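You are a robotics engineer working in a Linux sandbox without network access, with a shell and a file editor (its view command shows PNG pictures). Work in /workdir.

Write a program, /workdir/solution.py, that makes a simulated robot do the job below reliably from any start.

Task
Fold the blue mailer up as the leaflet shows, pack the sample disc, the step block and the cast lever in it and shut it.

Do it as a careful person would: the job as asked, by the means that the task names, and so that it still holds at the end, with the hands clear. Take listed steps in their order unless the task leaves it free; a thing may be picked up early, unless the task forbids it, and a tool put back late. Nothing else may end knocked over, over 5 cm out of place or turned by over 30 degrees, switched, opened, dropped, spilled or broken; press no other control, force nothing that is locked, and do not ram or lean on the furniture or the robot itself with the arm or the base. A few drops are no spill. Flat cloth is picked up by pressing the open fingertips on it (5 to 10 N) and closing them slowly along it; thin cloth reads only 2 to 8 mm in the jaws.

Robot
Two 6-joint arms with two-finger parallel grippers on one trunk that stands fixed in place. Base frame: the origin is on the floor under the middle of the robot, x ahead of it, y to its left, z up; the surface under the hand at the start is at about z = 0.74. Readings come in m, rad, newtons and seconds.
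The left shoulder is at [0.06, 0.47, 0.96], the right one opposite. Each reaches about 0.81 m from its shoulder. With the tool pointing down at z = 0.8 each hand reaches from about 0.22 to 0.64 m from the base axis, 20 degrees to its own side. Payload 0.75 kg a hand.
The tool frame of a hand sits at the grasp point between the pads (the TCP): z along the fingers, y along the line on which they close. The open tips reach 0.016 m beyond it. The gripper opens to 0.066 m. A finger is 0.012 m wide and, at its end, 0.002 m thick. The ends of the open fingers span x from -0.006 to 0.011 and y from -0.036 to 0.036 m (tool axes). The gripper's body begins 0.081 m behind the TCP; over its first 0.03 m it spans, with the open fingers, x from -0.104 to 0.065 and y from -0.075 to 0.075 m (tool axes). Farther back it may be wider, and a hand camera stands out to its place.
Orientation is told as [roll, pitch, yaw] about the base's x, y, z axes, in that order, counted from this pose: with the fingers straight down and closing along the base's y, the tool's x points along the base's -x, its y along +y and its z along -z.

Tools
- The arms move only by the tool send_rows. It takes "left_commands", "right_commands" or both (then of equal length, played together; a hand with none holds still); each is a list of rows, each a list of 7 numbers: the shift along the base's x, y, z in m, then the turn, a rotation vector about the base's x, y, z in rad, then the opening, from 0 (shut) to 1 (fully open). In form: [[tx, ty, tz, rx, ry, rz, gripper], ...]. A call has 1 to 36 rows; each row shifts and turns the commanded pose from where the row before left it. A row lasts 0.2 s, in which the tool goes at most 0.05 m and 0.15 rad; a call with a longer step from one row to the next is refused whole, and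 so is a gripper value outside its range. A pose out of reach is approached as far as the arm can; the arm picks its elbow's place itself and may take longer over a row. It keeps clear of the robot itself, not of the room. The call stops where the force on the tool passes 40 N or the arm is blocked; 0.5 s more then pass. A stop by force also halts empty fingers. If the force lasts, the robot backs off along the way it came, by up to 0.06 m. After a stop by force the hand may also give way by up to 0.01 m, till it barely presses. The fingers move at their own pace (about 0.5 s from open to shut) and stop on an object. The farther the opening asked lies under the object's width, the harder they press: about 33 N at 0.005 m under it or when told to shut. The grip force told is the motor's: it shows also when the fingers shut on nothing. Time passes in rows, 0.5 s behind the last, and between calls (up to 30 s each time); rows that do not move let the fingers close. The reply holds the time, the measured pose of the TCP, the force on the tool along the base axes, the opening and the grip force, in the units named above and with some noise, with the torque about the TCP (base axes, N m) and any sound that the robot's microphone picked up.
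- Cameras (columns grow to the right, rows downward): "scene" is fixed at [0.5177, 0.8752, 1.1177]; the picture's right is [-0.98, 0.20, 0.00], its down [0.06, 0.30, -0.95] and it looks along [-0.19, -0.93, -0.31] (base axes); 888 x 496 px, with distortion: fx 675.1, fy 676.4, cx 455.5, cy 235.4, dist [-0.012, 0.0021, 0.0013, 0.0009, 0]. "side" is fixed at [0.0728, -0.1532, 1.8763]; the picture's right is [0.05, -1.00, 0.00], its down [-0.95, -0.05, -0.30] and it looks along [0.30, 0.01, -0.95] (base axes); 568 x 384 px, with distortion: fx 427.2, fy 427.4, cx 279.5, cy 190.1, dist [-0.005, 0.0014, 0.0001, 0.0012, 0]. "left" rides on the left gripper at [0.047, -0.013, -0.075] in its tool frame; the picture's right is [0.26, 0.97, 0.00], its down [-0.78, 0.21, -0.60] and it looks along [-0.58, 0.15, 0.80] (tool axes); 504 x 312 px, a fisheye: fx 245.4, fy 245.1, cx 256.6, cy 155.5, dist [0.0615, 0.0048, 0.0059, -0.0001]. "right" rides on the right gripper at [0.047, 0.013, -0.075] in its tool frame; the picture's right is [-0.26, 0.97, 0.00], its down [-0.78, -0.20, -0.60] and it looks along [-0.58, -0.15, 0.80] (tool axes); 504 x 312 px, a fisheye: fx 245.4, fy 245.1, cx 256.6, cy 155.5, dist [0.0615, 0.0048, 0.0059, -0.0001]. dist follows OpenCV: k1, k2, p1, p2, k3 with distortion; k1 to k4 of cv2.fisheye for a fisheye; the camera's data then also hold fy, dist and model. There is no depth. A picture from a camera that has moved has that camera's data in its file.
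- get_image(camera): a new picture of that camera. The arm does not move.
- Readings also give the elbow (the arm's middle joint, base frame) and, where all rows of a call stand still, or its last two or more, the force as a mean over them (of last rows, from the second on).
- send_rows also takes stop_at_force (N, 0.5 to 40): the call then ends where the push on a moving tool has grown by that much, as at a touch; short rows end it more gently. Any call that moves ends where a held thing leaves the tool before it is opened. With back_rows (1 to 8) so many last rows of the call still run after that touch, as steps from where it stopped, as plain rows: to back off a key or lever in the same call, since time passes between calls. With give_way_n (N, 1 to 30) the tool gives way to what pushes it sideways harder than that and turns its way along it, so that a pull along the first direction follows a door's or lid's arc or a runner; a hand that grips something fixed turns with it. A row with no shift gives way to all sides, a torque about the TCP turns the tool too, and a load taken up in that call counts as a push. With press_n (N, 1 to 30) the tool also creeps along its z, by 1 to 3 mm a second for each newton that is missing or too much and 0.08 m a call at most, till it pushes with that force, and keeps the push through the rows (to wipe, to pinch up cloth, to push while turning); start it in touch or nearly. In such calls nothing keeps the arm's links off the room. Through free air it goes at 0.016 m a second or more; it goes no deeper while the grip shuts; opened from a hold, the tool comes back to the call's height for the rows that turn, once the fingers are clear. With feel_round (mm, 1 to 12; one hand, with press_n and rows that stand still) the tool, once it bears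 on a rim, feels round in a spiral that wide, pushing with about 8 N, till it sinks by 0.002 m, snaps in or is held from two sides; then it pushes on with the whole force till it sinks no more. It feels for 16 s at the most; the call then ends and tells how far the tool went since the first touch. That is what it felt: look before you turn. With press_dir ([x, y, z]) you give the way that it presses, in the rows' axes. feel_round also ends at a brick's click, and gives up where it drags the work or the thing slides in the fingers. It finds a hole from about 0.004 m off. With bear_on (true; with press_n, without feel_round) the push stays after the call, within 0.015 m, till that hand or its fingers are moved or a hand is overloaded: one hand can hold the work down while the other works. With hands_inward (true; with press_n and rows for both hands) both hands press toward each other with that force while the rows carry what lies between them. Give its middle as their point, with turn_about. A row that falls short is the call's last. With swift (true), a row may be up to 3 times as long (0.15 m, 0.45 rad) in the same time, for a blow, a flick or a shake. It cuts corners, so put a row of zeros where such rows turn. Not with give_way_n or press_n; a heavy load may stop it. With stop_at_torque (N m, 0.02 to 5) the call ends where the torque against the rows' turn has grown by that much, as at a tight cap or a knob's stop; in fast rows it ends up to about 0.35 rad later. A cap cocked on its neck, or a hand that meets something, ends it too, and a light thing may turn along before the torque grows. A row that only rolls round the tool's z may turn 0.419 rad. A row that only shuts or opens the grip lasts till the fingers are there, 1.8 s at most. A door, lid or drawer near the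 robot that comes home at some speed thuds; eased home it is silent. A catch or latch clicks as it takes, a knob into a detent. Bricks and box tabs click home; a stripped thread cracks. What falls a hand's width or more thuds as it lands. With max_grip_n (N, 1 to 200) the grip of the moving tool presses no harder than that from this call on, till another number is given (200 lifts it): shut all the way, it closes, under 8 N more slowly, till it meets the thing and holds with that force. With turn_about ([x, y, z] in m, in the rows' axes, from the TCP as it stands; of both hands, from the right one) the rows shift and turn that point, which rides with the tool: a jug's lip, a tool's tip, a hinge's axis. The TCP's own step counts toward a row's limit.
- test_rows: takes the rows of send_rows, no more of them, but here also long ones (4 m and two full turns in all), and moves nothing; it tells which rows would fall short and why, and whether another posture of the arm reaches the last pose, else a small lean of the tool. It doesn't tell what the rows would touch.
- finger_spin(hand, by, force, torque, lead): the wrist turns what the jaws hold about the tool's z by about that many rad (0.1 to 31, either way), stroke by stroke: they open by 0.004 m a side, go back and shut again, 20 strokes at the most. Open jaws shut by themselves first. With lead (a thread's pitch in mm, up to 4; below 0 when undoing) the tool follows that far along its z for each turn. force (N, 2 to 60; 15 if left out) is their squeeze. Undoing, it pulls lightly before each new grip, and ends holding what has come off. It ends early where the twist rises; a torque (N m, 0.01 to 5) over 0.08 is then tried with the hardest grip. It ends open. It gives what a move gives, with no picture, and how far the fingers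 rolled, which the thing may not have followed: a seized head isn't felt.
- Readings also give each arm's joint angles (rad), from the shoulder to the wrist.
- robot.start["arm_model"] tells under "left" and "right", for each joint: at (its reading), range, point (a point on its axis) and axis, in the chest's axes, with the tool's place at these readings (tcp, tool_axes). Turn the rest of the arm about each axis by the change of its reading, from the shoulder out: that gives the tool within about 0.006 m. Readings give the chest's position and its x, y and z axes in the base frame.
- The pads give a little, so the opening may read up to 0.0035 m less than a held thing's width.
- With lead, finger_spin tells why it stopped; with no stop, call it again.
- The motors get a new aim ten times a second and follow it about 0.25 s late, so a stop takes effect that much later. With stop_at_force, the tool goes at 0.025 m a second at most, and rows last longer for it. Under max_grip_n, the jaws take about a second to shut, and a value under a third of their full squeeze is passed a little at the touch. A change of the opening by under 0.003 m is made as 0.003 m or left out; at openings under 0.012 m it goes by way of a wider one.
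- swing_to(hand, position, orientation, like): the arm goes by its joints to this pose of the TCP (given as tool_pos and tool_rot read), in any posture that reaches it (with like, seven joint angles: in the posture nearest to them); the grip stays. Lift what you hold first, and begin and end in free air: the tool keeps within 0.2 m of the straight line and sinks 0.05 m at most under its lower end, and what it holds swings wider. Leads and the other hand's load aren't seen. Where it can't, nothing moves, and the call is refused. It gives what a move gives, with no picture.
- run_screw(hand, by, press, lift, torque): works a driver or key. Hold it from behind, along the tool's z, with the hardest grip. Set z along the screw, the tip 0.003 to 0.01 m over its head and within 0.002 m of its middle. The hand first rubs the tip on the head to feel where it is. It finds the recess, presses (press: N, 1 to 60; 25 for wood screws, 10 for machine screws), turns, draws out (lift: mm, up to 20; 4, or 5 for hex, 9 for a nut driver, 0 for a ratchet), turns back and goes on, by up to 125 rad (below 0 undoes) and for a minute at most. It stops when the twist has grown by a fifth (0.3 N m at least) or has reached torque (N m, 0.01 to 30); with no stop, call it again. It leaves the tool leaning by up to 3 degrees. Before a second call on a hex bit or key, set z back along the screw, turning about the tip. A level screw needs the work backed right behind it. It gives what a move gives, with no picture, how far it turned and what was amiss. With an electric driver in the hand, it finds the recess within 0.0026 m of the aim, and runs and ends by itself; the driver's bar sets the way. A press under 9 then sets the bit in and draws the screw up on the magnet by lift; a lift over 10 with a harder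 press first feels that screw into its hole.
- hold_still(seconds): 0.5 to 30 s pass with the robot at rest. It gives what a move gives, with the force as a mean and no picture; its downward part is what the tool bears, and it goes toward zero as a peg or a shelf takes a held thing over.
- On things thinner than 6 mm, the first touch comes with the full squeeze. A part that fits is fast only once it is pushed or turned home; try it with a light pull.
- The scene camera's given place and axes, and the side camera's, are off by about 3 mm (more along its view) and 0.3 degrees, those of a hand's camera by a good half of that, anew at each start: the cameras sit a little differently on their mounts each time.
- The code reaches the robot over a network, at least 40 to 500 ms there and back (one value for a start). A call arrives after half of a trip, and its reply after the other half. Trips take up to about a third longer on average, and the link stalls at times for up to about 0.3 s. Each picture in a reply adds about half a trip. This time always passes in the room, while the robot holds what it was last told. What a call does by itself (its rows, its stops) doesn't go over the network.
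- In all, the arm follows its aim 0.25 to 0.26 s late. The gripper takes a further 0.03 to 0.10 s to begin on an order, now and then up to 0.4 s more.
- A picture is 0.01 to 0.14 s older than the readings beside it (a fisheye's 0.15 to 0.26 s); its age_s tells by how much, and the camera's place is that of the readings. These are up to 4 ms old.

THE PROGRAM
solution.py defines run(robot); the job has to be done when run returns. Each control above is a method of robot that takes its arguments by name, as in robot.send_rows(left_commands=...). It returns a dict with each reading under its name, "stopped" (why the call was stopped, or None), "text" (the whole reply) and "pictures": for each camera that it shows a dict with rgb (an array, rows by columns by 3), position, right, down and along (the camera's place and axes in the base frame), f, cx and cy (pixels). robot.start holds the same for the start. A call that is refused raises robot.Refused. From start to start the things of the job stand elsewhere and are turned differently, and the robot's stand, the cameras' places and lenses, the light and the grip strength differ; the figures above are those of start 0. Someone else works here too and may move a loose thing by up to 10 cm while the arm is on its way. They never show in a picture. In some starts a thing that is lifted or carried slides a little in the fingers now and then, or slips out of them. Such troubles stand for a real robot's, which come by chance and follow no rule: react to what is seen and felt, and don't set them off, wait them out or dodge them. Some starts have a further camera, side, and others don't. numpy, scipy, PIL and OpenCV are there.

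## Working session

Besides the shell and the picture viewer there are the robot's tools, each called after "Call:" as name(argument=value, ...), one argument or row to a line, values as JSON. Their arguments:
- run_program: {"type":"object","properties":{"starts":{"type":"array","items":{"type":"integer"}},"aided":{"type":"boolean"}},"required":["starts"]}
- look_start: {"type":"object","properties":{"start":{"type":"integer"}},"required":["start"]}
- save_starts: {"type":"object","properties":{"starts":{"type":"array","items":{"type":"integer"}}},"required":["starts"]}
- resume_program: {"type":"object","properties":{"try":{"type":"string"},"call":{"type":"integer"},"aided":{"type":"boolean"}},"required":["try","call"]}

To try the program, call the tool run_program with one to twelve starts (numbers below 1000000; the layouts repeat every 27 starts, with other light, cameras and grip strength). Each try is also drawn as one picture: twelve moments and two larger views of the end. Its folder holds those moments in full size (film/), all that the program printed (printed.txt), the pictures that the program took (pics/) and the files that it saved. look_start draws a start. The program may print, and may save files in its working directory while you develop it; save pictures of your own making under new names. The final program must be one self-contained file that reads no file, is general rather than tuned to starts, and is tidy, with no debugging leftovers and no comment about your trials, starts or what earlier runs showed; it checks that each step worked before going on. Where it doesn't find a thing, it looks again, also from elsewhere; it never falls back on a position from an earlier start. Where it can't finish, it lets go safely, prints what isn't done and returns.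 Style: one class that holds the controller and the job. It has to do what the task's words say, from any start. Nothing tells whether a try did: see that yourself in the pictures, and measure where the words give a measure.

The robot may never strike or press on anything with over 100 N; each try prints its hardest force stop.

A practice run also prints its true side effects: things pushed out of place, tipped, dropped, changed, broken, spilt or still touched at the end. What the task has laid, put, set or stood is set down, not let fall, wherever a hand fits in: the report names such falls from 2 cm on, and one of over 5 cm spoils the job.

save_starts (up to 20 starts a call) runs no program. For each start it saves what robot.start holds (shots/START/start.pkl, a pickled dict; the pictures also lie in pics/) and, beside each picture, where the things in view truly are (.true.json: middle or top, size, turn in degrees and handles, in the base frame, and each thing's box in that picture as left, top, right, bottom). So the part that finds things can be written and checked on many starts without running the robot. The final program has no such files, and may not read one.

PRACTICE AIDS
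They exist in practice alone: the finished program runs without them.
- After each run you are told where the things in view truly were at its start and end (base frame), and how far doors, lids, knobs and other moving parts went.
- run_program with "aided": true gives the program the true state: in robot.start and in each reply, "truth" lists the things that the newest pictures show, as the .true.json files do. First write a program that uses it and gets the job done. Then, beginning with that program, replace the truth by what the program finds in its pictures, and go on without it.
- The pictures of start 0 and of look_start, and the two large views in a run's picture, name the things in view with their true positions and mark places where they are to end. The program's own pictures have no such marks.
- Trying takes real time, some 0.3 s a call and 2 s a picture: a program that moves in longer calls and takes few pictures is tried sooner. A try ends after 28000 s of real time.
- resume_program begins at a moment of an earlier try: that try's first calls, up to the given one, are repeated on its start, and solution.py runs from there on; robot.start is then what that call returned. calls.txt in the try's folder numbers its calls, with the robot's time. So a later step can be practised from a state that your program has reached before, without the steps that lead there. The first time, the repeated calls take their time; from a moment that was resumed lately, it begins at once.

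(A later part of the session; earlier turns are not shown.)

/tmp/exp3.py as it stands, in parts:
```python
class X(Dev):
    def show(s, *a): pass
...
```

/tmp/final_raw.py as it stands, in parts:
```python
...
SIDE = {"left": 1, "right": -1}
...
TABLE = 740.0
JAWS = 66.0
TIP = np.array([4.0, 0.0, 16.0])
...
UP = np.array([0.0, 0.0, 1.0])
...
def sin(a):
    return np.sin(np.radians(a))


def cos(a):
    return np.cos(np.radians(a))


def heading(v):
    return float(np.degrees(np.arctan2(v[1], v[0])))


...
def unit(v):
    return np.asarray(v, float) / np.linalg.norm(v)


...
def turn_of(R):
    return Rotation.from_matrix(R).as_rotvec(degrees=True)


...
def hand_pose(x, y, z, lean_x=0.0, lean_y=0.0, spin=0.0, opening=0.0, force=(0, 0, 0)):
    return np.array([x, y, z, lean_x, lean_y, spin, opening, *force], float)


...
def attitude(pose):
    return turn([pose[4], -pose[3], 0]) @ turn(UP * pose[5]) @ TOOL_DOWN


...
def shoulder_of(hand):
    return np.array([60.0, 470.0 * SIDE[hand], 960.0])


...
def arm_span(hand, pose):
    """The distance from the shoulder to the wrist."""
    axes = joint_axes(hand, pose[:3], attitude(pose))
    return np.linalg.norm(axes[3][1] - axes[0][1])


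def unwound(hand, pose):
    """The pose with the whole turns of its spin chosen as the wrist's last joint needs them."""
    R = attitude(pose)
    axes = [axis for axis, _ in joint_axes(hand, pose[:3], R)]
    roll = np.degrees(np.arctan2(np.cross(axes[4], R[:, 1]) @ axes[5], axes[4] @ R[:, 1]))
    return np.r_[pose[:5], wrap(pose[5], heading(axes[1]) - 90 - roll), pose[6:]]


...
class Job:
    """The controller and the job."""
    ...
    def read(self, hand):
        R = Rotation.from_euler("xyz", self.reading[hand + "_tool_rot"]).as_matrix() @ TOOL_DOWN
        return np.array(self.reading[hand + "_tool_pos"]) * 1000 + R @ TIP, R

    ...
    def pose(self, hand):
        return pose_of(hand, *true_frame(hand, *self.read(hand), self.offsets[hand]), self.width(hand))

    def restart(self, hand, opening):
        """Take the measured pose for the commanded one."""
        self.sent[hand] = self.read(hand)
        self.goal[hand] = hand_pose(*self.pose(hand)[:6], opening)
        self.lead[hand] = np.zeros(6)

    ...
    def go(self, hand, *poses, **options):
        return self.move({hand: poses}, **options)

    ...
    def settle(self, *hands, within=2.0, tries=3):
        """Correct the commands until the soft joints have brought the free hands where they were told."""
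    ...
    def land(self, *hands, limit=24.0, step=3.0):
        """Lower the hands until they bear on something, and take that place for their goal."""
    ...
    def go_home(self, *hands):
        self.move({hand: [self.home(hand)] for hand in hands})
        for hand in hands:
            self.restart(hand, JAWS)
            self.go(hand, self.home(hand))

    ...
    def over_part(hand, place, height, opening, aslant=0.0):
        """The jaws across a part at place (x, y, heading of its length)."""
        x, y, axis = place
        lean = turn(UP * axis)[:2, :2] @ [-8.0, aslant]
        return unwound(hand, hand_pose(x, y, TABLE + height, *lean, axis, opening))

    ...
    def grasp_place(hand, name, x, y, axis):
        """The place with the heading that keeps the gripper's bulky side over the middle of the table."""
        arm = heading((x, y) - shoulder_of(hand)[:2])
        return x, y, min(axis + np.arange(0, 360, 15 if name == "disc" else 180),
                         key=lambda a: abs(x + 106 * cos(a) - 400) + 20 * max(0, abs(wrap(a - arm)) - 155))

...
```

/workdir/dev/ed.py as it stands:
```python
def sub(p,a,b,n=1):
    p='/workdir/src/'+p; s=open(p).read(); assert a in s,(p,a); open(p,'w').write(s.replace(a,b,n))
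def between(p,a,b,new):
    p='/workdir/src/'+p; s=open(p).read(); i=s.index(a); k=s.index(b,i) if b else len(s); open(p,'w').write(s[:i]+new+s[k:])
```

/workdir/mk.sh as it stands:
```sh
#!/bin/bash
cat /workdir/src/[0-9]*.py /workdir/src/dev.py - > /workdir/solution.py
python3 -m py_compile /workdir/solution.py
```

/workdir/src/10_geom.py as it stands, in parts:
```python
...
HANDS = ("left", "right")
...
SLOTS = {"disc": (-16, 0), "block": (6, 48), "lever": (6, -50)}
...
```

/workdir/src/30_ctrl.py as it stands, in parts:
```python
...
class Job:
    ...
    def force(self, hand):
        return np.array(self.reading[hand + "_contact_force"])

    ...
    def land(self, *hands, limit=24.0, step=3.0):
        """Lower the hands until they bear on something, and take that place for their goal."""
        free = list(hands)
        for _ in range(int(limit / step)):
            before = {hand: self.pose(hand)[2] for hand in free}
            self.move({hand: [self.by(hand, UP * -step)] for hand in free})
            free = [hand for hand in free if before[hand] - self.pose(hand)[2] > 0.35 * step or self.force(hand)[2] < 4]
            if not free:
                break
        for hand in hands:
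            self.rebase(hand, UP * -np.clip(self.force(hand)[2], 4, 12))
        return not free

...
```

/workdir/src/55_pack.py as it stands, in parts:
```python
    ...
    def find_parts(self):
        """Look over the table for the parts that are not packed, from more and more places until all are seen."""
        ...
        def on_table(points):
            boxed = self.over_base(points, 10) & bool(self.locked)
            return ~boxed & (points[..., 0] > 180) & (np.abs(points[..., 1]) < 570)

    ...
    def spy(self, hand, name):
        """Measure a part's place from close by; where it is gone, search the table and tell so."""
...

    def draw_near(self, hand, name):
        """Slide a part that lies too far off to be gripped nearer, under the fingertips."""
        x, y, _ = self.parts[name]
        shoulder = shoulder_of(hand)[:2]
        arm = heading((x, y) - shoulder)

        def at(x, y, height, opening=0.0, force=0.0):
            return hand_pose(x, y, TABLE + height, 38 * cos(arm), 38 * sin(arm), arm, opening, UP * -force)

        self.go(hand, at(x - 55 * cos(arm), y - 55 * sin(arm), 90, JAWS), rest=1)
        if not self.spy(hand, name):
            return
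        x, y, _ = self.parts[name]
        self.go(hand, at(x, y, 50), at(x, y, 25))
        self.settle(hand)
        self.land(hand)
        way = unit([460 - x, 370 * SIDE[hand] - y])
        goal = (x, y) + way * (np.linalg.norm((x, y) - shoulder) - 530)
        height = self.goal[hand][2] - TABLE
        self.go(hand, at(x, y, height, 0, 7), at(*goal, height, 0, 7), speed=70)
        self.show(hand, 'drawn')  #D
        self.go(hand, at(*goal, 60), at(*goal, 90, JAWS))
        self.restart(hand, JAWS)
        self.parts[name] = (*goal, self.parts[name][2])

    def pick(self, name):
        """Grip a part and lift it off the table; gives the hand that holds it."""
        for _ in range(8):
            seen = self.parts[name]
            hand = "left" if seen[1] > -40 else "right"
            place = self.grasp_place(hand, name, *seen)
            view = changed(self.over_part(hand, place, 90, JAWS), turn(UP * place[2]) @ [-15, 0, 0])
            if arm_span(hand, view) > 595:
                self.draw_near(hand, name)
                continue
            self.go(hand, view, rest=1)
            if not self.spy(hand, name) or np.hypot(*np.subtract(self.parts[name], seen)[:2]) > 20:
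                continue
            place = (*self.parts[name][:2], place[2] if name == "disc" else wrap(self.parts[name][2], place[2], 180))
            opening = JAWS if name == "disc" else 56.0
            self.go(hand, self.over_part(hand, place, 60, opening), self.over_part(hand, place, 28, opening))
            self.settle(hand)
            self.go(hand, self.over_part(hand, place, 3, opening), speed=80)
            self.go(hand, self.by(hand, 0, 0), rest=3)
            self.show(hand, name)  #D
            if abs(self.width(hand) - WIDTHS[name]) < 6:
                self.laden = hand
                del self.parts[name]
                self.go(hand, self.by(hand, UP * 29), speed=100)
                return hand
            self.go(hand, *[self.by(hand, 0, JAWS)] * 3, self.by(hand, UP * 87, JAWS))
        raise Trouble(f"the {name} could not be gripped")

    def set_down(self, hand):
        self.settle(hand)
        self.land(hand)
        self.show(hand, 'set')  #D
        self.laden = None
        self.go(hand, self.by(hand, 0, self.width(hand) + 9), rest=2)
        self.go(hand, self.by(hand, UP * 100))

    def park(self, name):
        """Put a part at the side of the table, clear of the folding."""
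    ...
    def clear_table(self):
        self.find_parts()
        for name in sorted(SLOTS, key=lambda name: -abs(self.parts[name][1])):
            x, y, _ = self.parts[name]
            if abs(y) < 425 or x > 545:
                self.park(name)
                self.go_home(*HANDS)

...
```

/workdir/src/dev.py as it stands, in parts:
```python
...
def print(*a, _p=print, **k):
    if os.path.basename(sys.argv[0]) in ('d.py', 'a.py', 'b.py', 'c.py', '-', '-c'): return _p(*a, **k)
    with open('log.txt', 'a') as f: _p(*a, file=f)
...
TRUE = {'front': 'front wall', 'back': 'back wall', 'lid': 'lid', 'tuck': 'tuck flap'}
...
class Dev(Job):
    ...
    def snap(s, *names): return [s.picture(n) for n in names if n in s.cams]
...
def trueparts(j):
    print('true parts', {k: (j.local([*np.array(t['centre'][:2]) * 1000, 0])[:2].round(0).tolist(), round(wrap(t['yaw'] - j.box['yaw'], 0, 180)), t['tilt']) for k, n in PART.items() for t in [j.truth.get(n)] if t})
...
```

Call:
resume_program(
  try="119_start3023",
  call=64,
  aided=true,
)

```text
start 3023: the program ran to its end; ended at 131 s after 21 calls; force stops 0; side effects: none; picture: runs/120_start3023/film.png
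truly, at the start (base frame, m): blue mailer middle [0.271, 0.004, 0.741], turned -118.0 degrees; sample disc middle [0.327, 0.5, 0.748], turned 8.0 degrees; blue mailer inside top [0.275, 0.002, 0.743], turned -118.0 degrees; step block middle [0.286, 0.349, 0.748], turned 108.0 degrees; cast lever middle [0.459, -0.256, 0.748], turned -167.0 degrees; blue mailer back wall middle [0.356, -0.041, 0.741], turned to -0.0 degrees (shut 90.0, open 0.0); blue mailer left inner wall middle [0.368, 0.188, 0.741], turned to 0.0 degrees (shut 90.0, open 0.0); blue mailer right outer wall middle [0.209, -0.113, 0.741], turned to 0.0 degrees (shut 90.0, open 0.0); blue mailer right back ear middle [0.298, -0.148, 0.741], turned to 0.0 degrees (shut 90.0, open 0.0); blue mailer front wall middle [0.186, 0.049, 0.741], turned to 0.0 degrees (shut 90.0, open 0.0); blue mailer left wall top middle [0.351, 0.155, 0.741], turned to 0.0 degrees (shut 90.0, open 0.0); blue mailer right wall top middle [0.191, -0.147, 0.741], turned to 0.0 degrees (shut 90.0, open 0.0); blue mailer left front ear middle [0.244, 0.157, 0.741], turned to -0.0 degrees (shut 90.0, open 0.0); blue mailer left outer wall middle [0.333, 0.122, 0.741], turned to 0.0 degrees (shut 90.0, open 0.0); blue mailer left back ear middle [0.412, 0.069, 0.741], turned to 0.0 degrees (shut 90.0, open 0.0); blue mailer lid middle [0.44, -0.085, 0.741], turned to -0.0 degrees (shut 90.0, open 0.0)
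truly, at the end (base frame, m): blue mailer middle [0.271, 0.004, 0.741], turned -118.0 degrees; sample disc middle [0.327, 0.5, 0.748], turned 8.0 degrees; blue mailer inside top [0.275, 0.002, 0.743], turned -118.0 degrees; step block middle [0.207, 0.29, 0.748], turned 109.0 degrees; cast lever middle [0.459, -0.256, 0.748], turned -167.0 degrees; blue mailer left inner wall middle [0.368, 0.188, 0.741], turned to 0.0 degrees (shut 90.0, open 0.0); blue mailer left wall top middle [0.351, 0.155, 0.741], turned to 0.0 degrees (shut 90.0, open 0.0); blue mailer left front ear middle [0.244, 0.157, 0.741], turned to -0.0 degrees (shut 90.0, open 0.0); blue mailer left outer wall middle [0.333, 0.122, 0.741], turned to 0.0 degrees (shut 90.0, open 0.0); blue mailer right lid wing middle [0.387, -0.185, 0.741], turned to 0.0 degrees (shut 90.0, open 0.0); blue mailer right back ear middle [0.298, -0.148, 0.741], turned to 0.0 degrees (shut 90.0, open 0.0); blue mailer right inner wall middle [0.174, -0.18, 0.741], turned to 0.0 degrees (shut 90.0, open 0.0); blue mailer right wall top middle [0.191, -0.147, 0.741], turned to 0.0 degrees (shut 90.0, open 0.0); blue mailer left back ear middle [0.412, 0.069, 0.741], turned to 0.0 degrees (shut 90.0, open 0.0); blue mailer right outer wall middle [0.209, -0.113, 0.741], turned to 0.0 degrees (shut 90.0, open 0.0); blue mailer front wall middle [0.186, 0.049, 0.741], turned to 0.0 degrees (shut 90.0, open 0.0)
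truly, parts that move: blue mailer back wall turns from 90 (shut) to 0 (open) degrees: -0 at the start, -0 to -0 on the way, -0 at the end; blue mailer left inner wall turns from 90 (shut) to 0 (open) degrees: 0 at the start, 0 to 0 on the way, 0 at the end; blue mailer right outer wall turns from 90 (shut) to 0 (open) degrees: 0 at the start, 0 to 0 on the way, 0 at the end; blue mailer right back ear turns from 90 (shut) to 0 (open) degrees: 0 at the start, 0 to 0 on the way, 0 at the end; blue mailer front wall turns from 90 (shut) to 0 (open) degrees: 0 at the start, 0 to 0 on the way, 0 at the end; blue mailer left wall top turns from 90 (shut) to 0 (open) degrees: 0 at the start, 0 to 0 on the way, 0 at the end; blue mailer right wall top turns from 90 (shut) to 0 (open) degrees: 0 at the start, 0 to 0 on the way, 0 at the end; blue mailer left front ear turns from 90 (shut) to 0 (open) degrees: -0 at the start, -0 to -0 on the way, -0 at the end
```

```bash
cd /workdir && cat runs/120_start3023/log.txt 2>/dev/null | cut -c1-400; ls runs/120_start3023/pics | tail -12; ls runs/119_start3023/pics | grep png | sed -n 20,40p | tr '\n' ' '
```

```text
(207, 290, np.int64(289))
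left hand would fall short: row 2 (row 2: the arm would meet the robot's body; short by 0.09 m and 0.0 rad; no clear posture reaches the last pose from here)
220 left hand would fall short: row 2 (row 2: the arm would meet the robot's body; short by 0.059 m and 0.0 rad; no clear posture reaches the last pose fr
235 left hand would fall short: row 2 (row 2: the arm would meet the robot's body; short by 0.013 m and 0.0 rad; no clear posture reaches the last pose fr
250 every row is in reach
270 every row is in reach
190 0 0 left hand would fall short: row 2 (row 2: the arm would meet the robot's body; short by 0.021 m and 0.0 rad; no clear posture reac
190 0 180 left hand would fall short: row 2 (row 2: the arm would meet the robot's body; short by 0.046 m and 0.0 rad; no clear posture reac
190 20 0 every row is in reach
190 20 180 every row is in reach
190 35 0 every row is in reach
190 35 180 every row is in reach
190 20 -90 left hand would fall short: row 2 (row 2: the arm would meet the robot's body; short by 0.069 m and 0.0 rad; no clear posture reac
207 0 0 every row is in reach
207 0 180 every row is in reach
207 20 0 every row is in reach
207 20 180 every row is in reach
207 35 0 every row is in reach
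207 35 180 every row is in reach
207 20 -90 left hand would fall short: row 2 (row 2: the arm would meet the robot's body; short by 0.049 m and 0.0 rad; no clear posture reac
081_scene.json
081_scene.png
046_left.png 047_right.png 049_left.png 050_right.png 051_scene.png 053_left.png 062_left.png 065_left.png 066_right.png 068_left.png 069_right.png 070_scene.png 073_left.png 074_right.png 076_left.png 078_right.png 079_scene.png 081_left.png 096_left.png 097_right.png 099_left.png 
```

View /workdir/runs/119_start3023/pics/081_left.png

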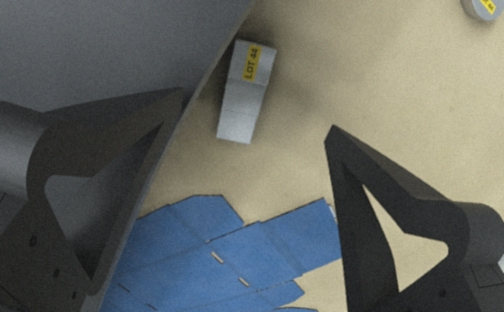

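```bash
cd /workdir && ./mk.sh <<'EOF'
def probe(j, hand, pose, up=70):
    p0, R0 = j.read(hand); p1, R1 = pose[:3], attitude(pose)
    mid = p1 + UP * up
    rows = [[*((mid - R1 @ TIP - p0 + R0 @ TIP) / 1000), *np.radians(turn_of(R1 @ R0.T)), pose[6] / JAWS], [0, 0, -up / 1000, 0, 0, 0, pose[6] / JAWS]]
    return "every row" in j.robot.test_rows(**{hand + "_commands": [list(map(float, r)) for r in rows]})["text"]
def run(robot):
    j = Job(robot)
    j.go("left", hand_pose(330, 340, 900, 0, 0, 0, JAWS))
    for y in (60, 290, 380, 470, 550):
        out = []
        for axis in (0, 30, 60, 90, 120, 150):
            m = next((x for x in range(210, 330, 15) if probe(j, "left", j.over_part("left", j.grasp_place("left", "block", x, y, axis), 3, 56))), None)
            out.append(m)
        o2 = []
        for tilt, spin in ((15, 0), (25, 0), (35, 0), (25, 180), (35, 180)):
            o2.append(next((x for x in range(165, 290, 12) if probe(j, "left", unwound("left", hand_pose(x, y, TABLE + 8, -tilt, 0, spin, 0)), 30)), None))
        print(y, out, o2)
EOF
```

```text
(no output)
```

Call:
resume_program(
  try="119_start3023",
  call=64,
  aided=true,
)

```text
start 3023: the program ran to its end; ended at 197 s after 186 calls; force stops 0; side effects: none; picture: runs/121_start3023/film.png
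truly, at the start (base frame, m): blue mailer middle [0.271, 0.004, 0.741], turned -118.0 degrees; sample disc middle [0.327, 0.5, 0.748], turned 8.0 degrees; blue mailer inside top [0.275, 0.002, 0.743], turned -118.0 degrees; step block middle [0.286, 0.349, 0.748], turned 108.0 degrees; cast lever middle [0.459, -0.256, 0.748], turned -167.0 degrees; blue mailer back wall middle [0.356, -0.041, 0.741], turned to -0.0 degrees (shut 90.0, open 0.0); blue mailer left inner wall middle [0.368, 0.188, 0.741], turned to 0.0 degrees (shut 90.0, open 0.0); blue mailer right outer wall middle [0.209, -0.113, 0.741], turned to 0.0 degrees (shut 90.0, open 0.0); blue mailer right back ear middle [0.298, -0.148, 0.741], turned to 0.0 degrees (shut 90.0, open 0.0); blue mailer front wall middle [0.186, 0.049, 0.741], turned to 0.0 degrees (shut 90.0, open 0.0); blue mailer left wall top middle [0.351, 0.155, 0.741], turned to 0.0 degrees (shut 90.0, open 0.0); blue mailer right wall top middle [0.191, -0.147, 0.741], turned to 0.0 degrees (shut 90.0, open 0.0); blue mailer left front ear middle [0.244, 0.157, 0.741], turned to -0.0 degrees (shut 90.0, open 0.0); blue mailer left outer wall middle [0.333, 0.122, 0.741], turned to 0.0 degrees (shut 90.0, open 0.0); blue mailer left back ear middle [0.412, 0.069, 0.741], turned to 0.0 degrees (shut 90.0, open 0.0); blue mailer lid middle [0.44, -0.085, 0.741], turned to -0.0 degrees (shut 90.0, open 0.0)
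truly, at the end (base frame, m): blue mailer middle [0.271, 0.004, 0.741], turned -118.0 degrees; sample disc middle [0.327, 0.5, 0.748], turned 8.0 degrees; blue mailer inside top [0.275, 0.002, 0.743], turned -118.0 degrees; step block middle [0.207, 0.29, 0.748], turned 109.0 degrees; cast lever middle [0.459, -0.256, 0.748], turned -167.0 degrees; blue mailer left inner wall middle [0.368, 0.188, 0.741], turned to 0.0 degrees (shut 90.0, open 0.0); blue mailer left wall top middle [0.351, 0.155, 0.741], turned to 0.0 degrees (shut 90.0, open 0.0); blue mailer left front ear middle [0.244, 0.157, 0.741], turned to -0.0 degrees (shut 90.0, open 0.0); blue mailer left outer wall middle [0.333, 0.122, 0.741], turned to 0.0 degrees (shut 90.0, open 0.0); blue mailer right lid wing middle [0.387, -0.185, 0.741], turned to 0.0 degrees (shut 90.0, open 0.0); blue mailer left back ear middle [0.412, 0.069, 0.741], turned to 0.0 degrees (shut 90.0, open 0.0); blue mailer right back ear middle [0.298, -0.148, 0.741], turned to 0.0 degrees (shut 90.0, open 0.0); blue mailer right inner wall middle [0.174, -0.18, 0.741], turned to 0.0 degrees (shut 90.0, open 0.0); blue mailer right wall top middle [0.191, -0.147, 0.741], turned to 0.0 degrees (shut 90.0, open 0.0); blue mailer right outer wall middle [0.209, -0.113, 0.741], turned to 0.0 degrees (shut 90.0, open 0.0); blue mailer front wall middle [0.186, 0.049, 0.741], turned to 0.0 degrees (shut 90.0, open 0.0)
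truly, parts that move: blue mailer back wall turns from 90 (shut) to 0 (open) degrees: -0 at the start, -0 to -0 on the way, -0 at the end; blue mailer left inner wall turns from 90 (shut) to 0 (open) degrees: 0 at the start, 0 to 0 on the way, 0 at the end; blue mailer right outer wall turns from 90 (shut) to 0 (open) degrees: 0 at the start, 0 to 0 on the way, 0 at the end; blue mailer right back ear turns from 90 (shut) to 0 (open) degrees: 0 at the start, 0 to 0 on the way, 0 at the end; blue mailer front wall turns from 90 (shut) to 0 (open) degrees: 0 at the start, 0 to 0 on the way, 0 at the end; blue mailer left wall top turns from 90 (shut) to 0 (open) degrees: 0 at the start, 0 to 0 on the way, 0 at the end; blue mailer right wall top turns from 90 (shut) to 0 (open) degrees: 0 at the start, 0 to 0 on the way, 0 at the end; blue mailer left front ear turns from 90 (shut) to 0 (open) degrees: -0 at the start, -0 to -0 on the way, -0 at the end
```

```bash
cd /workdir && cat runs/121_start3023/log.txt | cut -c1-400
```

```text
60 [210, 225, 240, 255, 240, 225] [189, 189, 189, 189, 189]
290 [210, 225, 240, 255, 240, 225] [189, 189, 189, 189, 189]
380 [210, 225, 240, 255, 240, 225] [189, 189, 189, 189, 189]
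470 [225, 225, 240, 255, 240, 225] [201, 189, 189, None, None]
550 [210, 225, 240, 255, 240, 225] [201, 189, 189, None, None]
```

```bash
cd /workdir && python3 - <<'EOF'
exec(open('/workdir/dev/ed.py').read())
f='55_pack.py'
between(f,'    def draw_near(self, hand, name):','    def pick(self, name):','''    def draw_out(self, hand, name):
        """Slide a part that lies too far off or too near the robot to be gripped, under the fingertips."""
        x, y, _ = self.parts[name]
        shoulder, cramped = shoulder_of(hand)[:2], x < NEAREST
        arm = heading((x, y) - shoulder)
        toward, tilt, spin = (180, 25, 0) if cramped else (arm, 38, arm)
        ahead = np.array([cos(toward), sin(toward)])

        def at(x, y, height, opening=0.0, force=0.0):
            return hand_pose(x, y, TABLE + height, *tilt * ahead, spin, opening, UP * -force)

        self.go(hand, at(*(x, y) - 90 * sin(tilt) * ahead, 90, JAWS), rest=1)
        if not self.spy(hand, name):
            return
        x, y, _ = self.parts[name]
        self.go(hand, at(x + 25 * cramped, y, 50), at(x, y, 25))
        self.settle(hand)
        self.land(hand)
        way = unit([460 - x, 370 * SIDE[hand] - y])
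        goal = (x, y) + way * (NEAREST + 50 - x if cramped else np.linalg.norm((x, y) - shoulder) - 530)
        height = self.goal[hand][2] - TABLE
        self.go(hand, at(x, y, height, 0, 7), at(*goal, height, 0, 7), speed=70)
        self.show(hand, 'drawn')  #D
        self.go(hand, at(*goal, 60), at(*goal, 90, JAWS))
        self.restart(hand, JAWS)
        self.parts[name] = (*goal, self.parts[name][2])

''')
sub(f,'''            if arm_span(hand, view) > 595:
                self.draw_near(hand, name)
''','''            if arm_span(hand, view) > 595 or seen[0] < NEAREST:
                self.draw_out(hand, name)
''')
sub(f,'''            if not self.spy(hand, name) or np.hypot(*np.subtract(self.parts[name], seen)[:2]) > 20:
                continue
''','''            if not self.spy(hand, name) or np.hypot(*np.subtract(self.parts[name], seen)[:2]) > 15:
                continue
''')
sub(f,'(points[..., 0] > 180)','(points[..., 0] > 170)')
sub(f,'''            if abs(y) < 425 or x > 545:''','''            if abs(y) < 425 or not NEAREST < x < 545:''')
EOF
grep -n -E "^(SLOTS|WIDTHS|STATIONS|JAWS|TABLE|STIFFNESS|DEAD_BAND)" -A1 src/*.py | cut -c1-170
python3 - <<'EOF'
import glob,re
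n=0
for f in sorted(glob.glob('/workdir/runs/*/log.txt')):
    t=open(f).read()
    if 'survey' not in t or 'MARK clearing' not in t: continue
    a=re.search(r'survey.*?TRUE \((-?\d+),(-?\d+),(-?[\d.]+)\)',t,re.S)
    rest=t[t.index('MARK clearing'):]
    b=re.search(r'(?:look|blank)[^\n]*?\((-?\d+),(-?\d+),(-?[\d.]+)\)',rest)
    if a and b:
        n+=1; d=((int(a[1])-int(b[1]))**2+(int(a[2])-int(b[2]))**2)**.5
        if d>15: print(f,a.groups(),b.groups())
print(n)
EOF
```

```text
src/10_geom.py:22:TABLE = 740.0
src/10_geom.py:23:JAWS = 66.0
src/10_geom.py-24-TIP = np.array([4.0, 0.0, 16.0])
--
src/10_geom.py:26:DEAD_BAND = np.array([0.12, 0.62, 0.33, 0.15, 0.25, 0.12])
src/10_geom.py:27:STIFFNESS = np.array([1190.0, 3900.0, 3700.0, 850.0, 2100.0, 500.0])  # N mm per degree
src/10_geom.py-28-UP = np.array([0.0, 0.0, 1.0])
--
src/10_geom.py:30:WIDTHS = {"disc": 48.6, "block": 29.2, "lever": 30.2}
src/10_geom.py:31:STATIONS = {"walls": (380, 45, 85), "left": (345, 15, -15), "right": (342, -20, 15), "lid": (330, -50, 12)}
src/10_geom.py-32-LOCKED_SIDE = {"outer": 90, "top": 82, "inner": 98, "front ear": 90, "back ear": 90}
src/10_geom.py:33:SLOTS = {"disc": (-16, 0), "block": (6, 48), "lever": (6, -50)}
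src/10_geom.py-34-
45
```

```bash
cd /workdir && python3 - <<'EOF'
exec(open('/workdir/dev/ed.py').read())
sub('55_pack.py','''            if abs(y) < 425 or not NEAREST < x < 545:''','''            if abs(y) < 425 or x > 545:''')
sub('10_geom.py','''JAWS = 66.0
''','''JAWS = 66.0
NEAREST = 272.0  # the least x at which the open jaws clear the robot's platform
''')
EOF
sed -n 1,36p src/10_geom.py; ./mk.sh <<'EOF'
class X(Dev):
    def shove(self, name, x):
        """test: slide a part up to the platform"""
        hand = self.pick(name); s = SIDE[hand]
        y, axis = SPOTS[name]
        place = self.grasp_place(hand, name, 290, y, axis)
        self.go(hand, self.over_part(hand, place, 32, 0), self.over_part(hand, place, 14, 0), speed=150)
        self.set_down(hand)
        at = lambda x, h, f=0: hand_pose(x, y, TABLE + h, -25, 0, 0, 0, UP * -f)
        self.go(hand, at(290, 100), at(290, 25)); self.settle(hand); self.land(hand)
        h = self.goal[hand][2] - TABLE
        self.go(hand, at(290, h, 6), at(x, h, 6), speed=70)
        self.go(hand, at(x + 20, 60), at(x + 80, 100))
        self.go_home(*HANDS)
        self.parts[name] = (x, y, axis)
SPOTS = {'disc': (480, 0), 'block': (330, 80), 'lever': (-420, 100)}
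def run(robot):
    j = X(robot); j.span = (0, 2)
    try:
        j.run()
        for name in ('lever', 'block', 'disc'): j.shove(name, 200)
        j.snap('scene'); trueparts(j)
        print('=== shoved')
        j.find_parts()
        for name in SLOTS:
            j.park(name); j.go_home(*HANDS)
        trueparts(j)
    except Exception:
        import traceback; print(traceback.format_exc())
EOF
```

```text
"""Fold the blue mailer, pack three parts in it and shut it.

Lengths are in mm and angles in degrees; only the calls to the robot use m and rad.
Box frame: origin under the middle of the base panel, x toward the lid, y to the left, z up.
A hand pose is [x, y, z, lean_x, lean_y, spin, opening, fx, fy, fz]: the point between the
fingertips, the lean of the fingers from straight down, the heading of the gripper's bulky side,
the opening, and the force in N with which the fingertips are to push there.
"""
import re
from contextlib import suppress
from itertools import permutations
from types import SimpleNamespace

import cv2
import numpy as np
from scipy.spatial.transform import Rotation

HANDS = ("left", "right")
CAMERAS = ("left", "right", "scene")
SIDE = {"left": 1, "right": -1}
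OTHER = {"left": "right", "right": "left"}
TABLE = 740.0
JAWS = 66.0
NEAREST = 272.0  # the least x at which the open jaws clear the robot's platform
TIP = np.array([4.0, 0.0, 16.0])
TOOL_DOWN = np.diag([-1.0, 1.0, -1.0])
DEAD_BAND = np.array([0.12, 0.62, 0.33, 0.15, 0.25, 0.12])
STIFFNESS = np.array([1190.0, 3900.0, 3700.0, 850.0, 2100.0, 500.0])  # N mm per degree
UP = np.array([0.0, 0.0, 1.0])
PLACE = ("x", "y", "yaw")
WIDTHS = {"disc": 48.6, "block": 29.2, "lever": 30.2}
STATIONS = {"walls": (380, 45, 85), "left": (345, 15, -15), "right": (342, -20, 15), "lid": (330, -50, 12)}
LOCKED_SIDE = {"outer": 90, "top": 82, "inner": 98, "front ear": 90, "back ear": 90}
SLOTS = {"disc": (-16, 0), "block": (6, 48), "lever": (6, -50)}
```

Call:
run_program(
  starts=[3023,3000],
  aided=true,
)

```text
start 3023: the program ran to its end; ended at 450 s after 251 calls; force stops 0; side effects: none; picture: runs/122_start3023/film.png
truly, at the start (base frame, m): blue mailer middle [0.271, 0.004, 0.741], turned -118.0 degrees; sample disc middle [0.327, 0.5, 0.748], turned 8.0 degrees; blue mailer inside top [0.275, 0.002, 0.743], turned -118.0 degrees; step block middle [0.286, 0.349, 0.748], turned 108.0 degrees; cast lever middle [0.459, -0.256, 0.748], turned -167.0 degrees; blue mailer back wall middle [0.356, -0.041, 0.741], turned to -0.0 degrees (shut 90.0, open 0.0); blue mailer left inner wall middle [0.368, 0.188, 0.741], turned to 0.0 degrees (shut 90.0, open 0.0); blue mailer right outer wall middle [0.209, -0.113, 0.741], turned to 0.0 degrees (shut 90.0, open 0.0); blue mailer right back ear middle [0.298, -0.148, 0.741], turned to 0.0 degrees (shut 90.0, open 0.0); blue mailer front wall middle [0.186, 0.049, 0.741], turned to 0.0 degrees (shut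 90.0, open 0.0); blue mailer left wall top middle [0.351, 0.155, 0.741], turned to 0.0 degrees (shut 90.0, open 0.0); blue mailer right wall top middle [0.191, -0.147, 0.741], turned to 0.0 degrees (shut 90.0, open 0.0); blue mailer left front ear middle [0.244, 0.157, 0.741], turned to -0.0 degrees (shut 90.0, open 0.0); blue mailer left outer wall middle [0.333, 0.122, 0.741], turned to 0.0 degrees (shut 90.0, open 0.0); blue mailer left back ear middle [0.412, 0.069, 0.741], turned to 0.0 degrees (shut 90.0, open 0.0); blue mailer lid middle [0.44, -0.085, 0.741], turned to -0.0 degrees (shut 90.0, open 0.0)
truly, at the end (base frame, m): blue mailer middle [0.271, 0.004, 0.741], turned -118.0 degrees; sample disc middle [0.427, 0.435, 0.748], turned 83.0 degrees; blue mailer inside top [0.275, 0.002, 0.743], turned -118.0 degrees; step block middle [0.328, 0.436, 0.748], turned 179.0 degrees; cast lever middle [0.422, -0.443, 0.748], turned 178.0 degrees; blue mailer left inner wall middle [0.368, 0.188, 0.741], turned to 0.0 degrees (shut 90.0, open 0.0); blue mailer right lid wing middle [0.387, -0.185, 0.741], turned to 0.0 degrees (shut 90.0, open 0.0); blue mailer left wall top middle [0.351, 0.155, 0.741], turned to 0.0 degrees (shut 90.0, open 0.0); blue mailer right back ear middle [0.298, -0.148, 0.741], turned to 0.0 degrees (shut 90.0, open 0.0); blue mailer left front ear middle [0.244, 0.157, 0.741], turned to -0.0 degrees (shut 90.0, open 0.0); blue mailer left outer wall middle [0.333, 0.122, 0.741], turned to 0.0 degrees (shut 90.0, open 0.0); blue mailer right inner wall middle [0.174, -0.18, 0.741], turned to 0.0 degrees (shut 90.0, open 0.0); blue mailer right wall top middle [0.191, -0.147, 0.741], turned to 0.0 degrees (shut 90.0, open 0.0);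 blue mailer right outer wall middle [0.209, -0.113, 0.741], turned to 0.0 degrees (shut 90.0, open 0.0); blue mailer left back ear middle [0.412, 0.069, 0.741], turned to 0.0 degrees (shut 90.0, open 0.0); blue mailer lid middle [0.44, -0.085, 0.741], turned to -0.0 degrees (shut 90.0, open 0.0)
truly, parts that move: blue mailer back wall turns from 90 (shut) to 0 (open) degrees: -0 at the start, -0 to -0 on the way, -0 at the end; blue mailer left inner wall turns from 90 (shut) to 0 (open) degrees: 0 at the start, 0 to 0 on the way, 0 at the end; blue mailer right outer wall turns from 90 (shut) to 0 (open) degrees: 0 at the start, 0 to 0 on the way, 0 at the end; blue mailer right back ear turns from 90 (shut) to 0 (open) degrees: 0 at the start, 0 to 0 on the way, 0 at the end; blue mailer front wall turns from 90 (shut) to 0 (open) degrees: 0 at the start, 0 to 0 on the way, 0 at the end; blue mailer left wall top turns from 90 (shut) to 0 (open) degrees: 0 at the start, 0 to 0 on the way, 0 at the end; blue mailer right wall top turns from 90 (shut) to 0 (open) degrees: 0 at the start, 0 to 0 on the way, 0 at the end; blue mailer left front ear turns from 90 (shut) to 0 (open) degrees: -0 at the start, -0 to -0 on the way, -0 at the end

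start 3000: the program ran to its end; ended at 252 s after 149 calls; force stops 1, the hardest at 50 N; side effects: lab steps is still touched; picture: runs/122_start3000/film.png
truly, at the start (base frame, m): blue mailer middle [0.292, 0.071, 0.741], turned -92.0 degrees; sample disc middle [0.448, 0.26, 0.748], turned -125.0 degrees; blue mailer inside top [0.296, 0.071, 0.743], turned -92.0 degrees; step block middle [0.317, 0.346, 0.748], turned 174.0 degrees; cast lever middle [0.554, -0.241, 0.748], turned 75.0 degrees; blue mailer right back ear middle [0.383, -0.055, 0.741], turned to 0.0 degrees (shut 90.0, open 0.0); blue mailer right outer wall middle [0.288, -0.062, 0.741], turned to 0.0 degrees (shut 90.0, open 0.0); blue mailer right wall top middle [0.286, -0.1, 0.741], turned to 0.0 degrees (shut 90.0, open 0.0); blue mailer right inner wall middle [0.285, -0.137, 0.741], turned to 0.0 degrees (shut 90.0, open 0.0); blue mailer back wall middle [0.388, 0.067, 0.741], turned to -0.0 degrees (shut 90.0, open 0.0); blue mailer right lid wing middle [0.479, -0.049, 0.741], turned to 0.0 degrees (shut 90.0, open 0.0); blue mailer right front ear middle [0.193, -0.048, 0.741], turned to -0.0 degrees (shut 90.0, open 0.0); blue mailer lid middle [0.483, 0.064, 0.741], turned to -0.0 degrees (shut 90.0, open 0.0); blue mailer left inner wall middle [0.299, 0.279, 0.741], turned to 0.0 degrees (shut 90.0, open 0.0); blue mailer left wall top middle [0.298, 0.242, 0.741], turned to 0.0 degrees (shut 90.0, open 0.0); blue mailer front wall middle [0.196, 0.074, 0.741], turned to 0.0 degrees (shut 90.0, open 0.0)
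truly, at the end (base frame, m): blue mailer middle [0.292, 0.071, 0.742], turned -92.0 degrees; sample disc middle [0.332, 0.44, 0.748], turned 115.0 degrees; blue mailer inside top [0.296, 0.07, 0.743], turned -92.0 degrees; step block middle [0.291, 0.328, 0.751], turned -101.0 degrees; cast lever middle [0.232, -0.415, 0.748], turned 100.0 degrees; blue mailer left inner wall middle [0.299, 0.279, 0.742], turned to -0.0 degrees (shut 90.0, open 0.0); blue mailer left wall top middle [0.298, 0.241, 0.742], turned to -0.0 degrees (shut 90.0, open 0.0); blue mailer left outer wall middle [0.297, 0.203, 0.742], turned to 0.0 degrees (shut 90.0, open 0.0); blue mailer left front ear middle [0.202, 0.196, 0.742], turned to 0.0 degrees (shut 90.0, open 0.0); blue mailer left back ear middle [0.391, 0.19, 0.742], turned to -0.0 degrees (shut 90.0, open 0.0); blue mailer left lid wing middle [0.487, 0.177, 0.741], turned to -0.0 degrees (shut 90.0, open 0.0); blue mailer front wall middle [0.197, 0.074, 0.742], turned to 0.0 degrees (shut 90.0, open 0.0); blue mailer back wall middle [0.388, 0.067, 0.742], turned to -0.0 degrees (shut 90.0, open 0.0); blue mailer right inner wall middle [0.285, -0.137, 0.742], turned to -0.0 degrees (shut 90.0, open 0.0); blue mailer lid middle [0.483, 0.064, 0.741], turned to 0.0 degrees (shut 90.0, open 0.0); blue mailer right wall top middle [0.286, -0.1, 0.742], turned to -0.0 degrees (shut 90.0, open 0.0)
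truly, parts that move: blue mailer right back ear turns from 90 (shut) to 0 (open) degrees: 0 at the start, 0 to 0 on the way, 0 at the end; blue mailer right outer wall turns from 90 (shut) to 0 (open) degrees: 0 at the start, 0 to 0 on the way, 0 at the end; blue mailer right wall top turns from 90 (shut) to 0 (open) degrees: 0 at the start, 0 to 0 on the way, -0 at the end; blue mailer right inner wall turns from 90 (shut) to 0 (open) degrees: 0 at the start, 0 to 0 on the way, -0 at the end; blue mailer back wall turns from 90 (shut) to 0 (open) degrees: -0 at the start, -0 to -0 on the way, -0 at the end; blue mailer right lid wing turns from 90 (shut) to 0 (open) degrees: 0 at the start, 0 to 0 on the way, 0 at the end; blue mailer right front ear turns from 90 (shut) to 0 (open) degrees: -0 at the start, -0 to -0 on the way, -0 at the end; blue mailer lid turns from 90 (shut) to 0 (open) degrees: -0 at the start, -0 to -0 on the way, 0 at the end
```

```bash
cd /workdir && for s in 3023 3000; do echo == $s; grep -v "^survey" runs/122_start$s/log.txt | cut -c1-210 | tail -48; done
```

```text
== 3023
 34  TRUE (271,4,-28.0)  tilt 0
==== MARK finding the blank 34 t 68.1
found 41 | disc 0.90 (330,506,0) d(3,6,0) | block 0.93 (290,352,105) d(4,3,-3) | lever 0.90 (466,-254,195) d(7,2,2)
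spy 43 | block 0.92 (290,350,110) d(4,1,2)
 47 block l at [-144.8  312.8    3.9] err [1.8 0.7 0.9] F [ 1.1 -0.7 -4.5] w 29.2
 56 set l at [-63.8 456.7   3.2] err [0. 0. 0.] F [ 2.2  1.2 -9.3] w 29.2
spy 63 | lever 0.90 (466,-254,195) d(7,2,2)
 69 lever r at [ 288.9 -143.7    4. ] err [ 1.1 -0.7  1. ] F [ 0.6  1.  -3.8] w 29.9
 77 set r at [ 341.5 -324.5    3. ] err [0. 0. 0.] F [  1.8   2.3 -11. ] w 29.9
==== MARK clearing the table 82 t 150.5
spy 84 | lever 0.88 (430,-440,180) d(8,3,2)
 88 lever r at [ 342.6 -324.1    3.1] err [1.1 0.5 0.1] F [ 1.3  0.7 -0.6] w 30.2
 96 set r at [ 207.  -371.4    2.4] err [0. 0. 0.] F [  3.7   3.5 -22.9] w 30.2
spy 112 | block 0.91 (426,438,0) d(1,3,1)
117 block l at [-67.  453.4   4. ] err [-0.5  0.6  1. ] F [-1.3 -0.7 -7.4] w 29.2
125 set l at [-137.4  295.5    3.8] err [0. 0. 0.] F [  6.   -0.5 -24.2] w 29.2
spy 141 | disc 0.95 (330,504,0) d(3,4,0)
145 disc l at [-180.2  467.6    4.5] err [1.9 0.5 1.5] F [-0.3  1.  -2.3] w 48.2
152 set l at [-209.5  426.3    3.4] err [0. 0. 0.] F [  4.1   0.4 -23.5] w 48.2
true parts {'disc': ([-284.0, 385.0], 80, 0), 'block': ([-141.0, 292.0], -74, 0), 'lever': ([200.0, -378.0], -55, 0)}
=== shoved
found 174 | block 0.95 (290,332,80) d(4,2,1) | lever 0.91 (288,-420,100) d(8,2,2) | disc 0.37 (628,-506,0) d(426,-984,0)
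found 181 | disc 0.86 (202,482,0) d(0,4,0) | block 0.94 (290,332,80) d(4,2,1) | lever 0.90 (288,-420,100) d(8,2,2)
spy 183 | disc 0.89 (202,480,0) d(0,2,0)
191 drawn l at [-174.8  395.5   17.2] err [-9.8 -0.5  0. ] F [  9.8   0.  -26.8] w 0.0
spy 194 | disc 0.96 (310,436,0) d(5,3,0)
198 disc l at [-168.6  397.1    3.7] err [-0.1 -0.5  0.7] F [ 1.2 -0.5 -6.3] w 48.6
207 set l at [-62.4 456.4   3.4] err [0. 0. 0.] F [ 2.9  0.6 -7.7] w 48.6
spy 214 | block 0.92 (290,332,80) d(4,2,1)
218 block l at [-139.1  296.1    2.8] err [-0.7  0.1 -0.2] F [-0.3 -0.  -1.7] w 29.2
226 set l at [-151.9  410.5    2.6] err [0. 0. 0.] F [  2.5   0.5 -15.1] w 29.2
spy 233 | lever 0.90 (288,-420,100) d(8,2,2)
237 lever r at [ 206.  -371.6    2.8] err [-0.2  0.8 -0.2] F [ 0.3 -0.6 -3.8] w 29.9
246 set r at [ 341.7 -325.3    2.6] err [0. 0. 0.] F [ 1.5  1.8 -9.6] w 29.9
true parts {'disc': ([-64.0, 451.0], -70, 0), 'block': ([-153.0, 406.0], 26, 0), 'lever': ([336.0, -331.0], 25, 0)}
== 3000
 34  TRUE (292,71,-2.0)  tilt 0
==== MARK finding the blank 34 t 61.6
found 41 | disc 0.92 (452,258,0) d(4,-2,0) | block 0.93 (318,346,175) d(1,0,1) | lever 0.84 (552,-242,75) d(-2,-1,0)
spy 43 | block 0.95 (318,346,175) d(1,0,1)
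 47 block l at [ 15.6 276.4   3.3] err [-0.4  0.3  0.3] F [ 0.6  0.4 -4.3] w 29.2
 57 set l at [125.4 373.1   2.9] err [0. 0. 0.] F [  4.2   1.2 -16.3] w 29.2
spy 65 | disc 0.96 (448,262,0) d(0,2,0)
 71 disc l at [150.3 195.5   5.6] err [ 1.5 -0.9  2.6] F [ 0.3  1.4 -9.7] w 49.0
 79 set l at [ 23.9 371.3   6.3] err [0. 0. 0.] F [  2.   -0.6 -20.8] w 49.0
spy 86 | lever 0.91 (556,-240,75) d(2,1,0)
 91 lever r at [ 273.1 -300.8    5.8] err [-0.1  0.9  2.8] F [-0.5  0.5 -3.9] w 29.6
 98 set r at [ 154.1 -505.1    5.8] err [0. 0. 0.] F [-0.1 -0.6 -7.4] w 29.6
==== MARK clearing the table 103 t 179.9
spy 105 | lever 0.91 (432,-440,180) d(0,0,0)
110 lever r at [ 159.5 -505.7    3.9] err [3.6 0.  0.9] F [-0.6 -0.1 -5.9] w 30.6
118 set r at [  13.2 -491.3    3.4] err [0. 0. 0.] F [  3.3   2.3 -19.4] w 30.6
spy 133 | block 0.93 (430,438,0) d(-1,1,1)
138 block l at [126.9 371.8   3.2] err [2.  0.  0.2] F [ 1.5 -0.4 -0.9] w 29.2
   # 149 ['stopped in row 1 (left hand): the force on the tool passed its limit at 50 N (the readings are from after the stop); the commanded pose is now the measured one']
Traceback (most recent call last):
  File "solution.py", line 1736, in run
    for name in ('lever', 'block', 'disc'): j.shove(name, 200)
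                                            ~~~~~~~^^^^^^^^^^^
  File "solution.py", line 1723, in shove
    self.set_down(hand)
    ~~~~~~~~~~~~~^^^^^^
  File "solution.py", line 1343, in set_down
    self.land(hand)
    ~~~~~~~~~^^^^^^
  File "solution.py", line 649, in land
    self.move({hand: [self.by(hand, UP * -step)] for hand in free})
    ~~~~~~~~~^^^^^^^^^^^^^^^^^^^^^^^^^^^^^^^^^^^^^^^^^^^^^^^^^^^^^^
  File "solution.py", line 1676, in move
    r = Job.move(s, *a, **k); s.save(); return r
  File "solution.py", line 589, in move
    raise Trouble(stop)
<run_path>.Trouble: stopped in row 1 (left hand): the force on the tool passed its limit at 50 N (the readings are from after the stop); the commanded pose is now the measured one
```

```bash
cd /workdir && python3 - <<'EOF'
exec(open('/workdir/dev/ed.py').read())
sub('30_ctrl.py','''            free = [hand for hand in free if before[hand] - self.pose(hand)[2] > 0.35 * step or self.force(hand)[2] < 4]
''','''            sinking = {hand: before[hand] - self.pose(hand)[2] > 0.35 * step for hand in free}
            free = [hand for hand in free if self.force(hand)[2] < (16 if sinking[hand] else 4)]
''')
sub('55_pack.py','''        self.settle(hand)
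        self.land(hand)
        self.show(hand, 'set')  #D''','''        self.settle(hand)
        self.land(hand, step=2)
        self.show(hand, 'set')  #D''')
sub('55_pack.py','''        self.go(hand, at(x, y, height, 0, 7), at(*goal, height, 0, 7), speed=70)
''','''        self.go(hand, *[at(x, y, height, 0, 7)] * 3, at(*goal, height, 0, 7), speed=50, press_n=7, press_dir=[0, 0, -1])
''')
EOF
grep -n "land(" src/*.py | cut -c1-140
./mk.sh <<'EOF'
class X(Dev):
    def shove(self, name, x):
        """test: slide a part up to the platform"""
        hand = self.pick(name); s = SIDE[hand]
        y, axis = SPOTS[name]
        place = self.grasp_place(hand, name, 290, y, axis)
        self.go(hand, self.over_part(hand, place, 32, 0), self.over_part(hand, place, 14, 0), speed=150)
        self.set_down(hand)
        at = lambda x, h, f=0: hand_pose(x, y, TABLE + h, -25, 0, 0, 0, UP * -f)
        self.go(hand, at(340, 100), at(340, 20), at(340, 5)); self.settle(hand)
        self.go(hand, at(x + (25 if name == 'disc' else 15), 5), speed=50)
        self.go(hand, at(x + 50, 30), at(x + 90, 100))
        self.go_home(*HANDS)
        self.parts[name] = (x, y, axis)
SPOTS = {'disc': (520, 0), 'block': (400, 90), 'lever': (-420, 90)}
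def run(robot):
    j = X(robot); j.span = (0, 2)
    try:
        j.run()
        for name in ('lever', 'disc', 'block'): j.shove(name, 195)
        j.snap('scene')
        print('=== shoved')
        j.find_parts()
        for name in SLOTS:
            j.park(name); j.go_home(*HANDS)
    except Exception:
        import traceback; print(traceback.format_exc())
EOF
```

```text
src/30_ctrl.py:136:    def land(self, *hands, limit=24.0, step=3.0):
src/40_steps.py:19:            self.land(hand, limit=120, step=5)
src/50_fold.py:30:        self.land(hand)
src/50_fold.py:43:        self.land(hand)
src/50_fold.py:179:        self.land("right")
src/55_pack.py:76:        self.land(hand)
src/55_pack.py:116:        self.land(hand, step=2)
```

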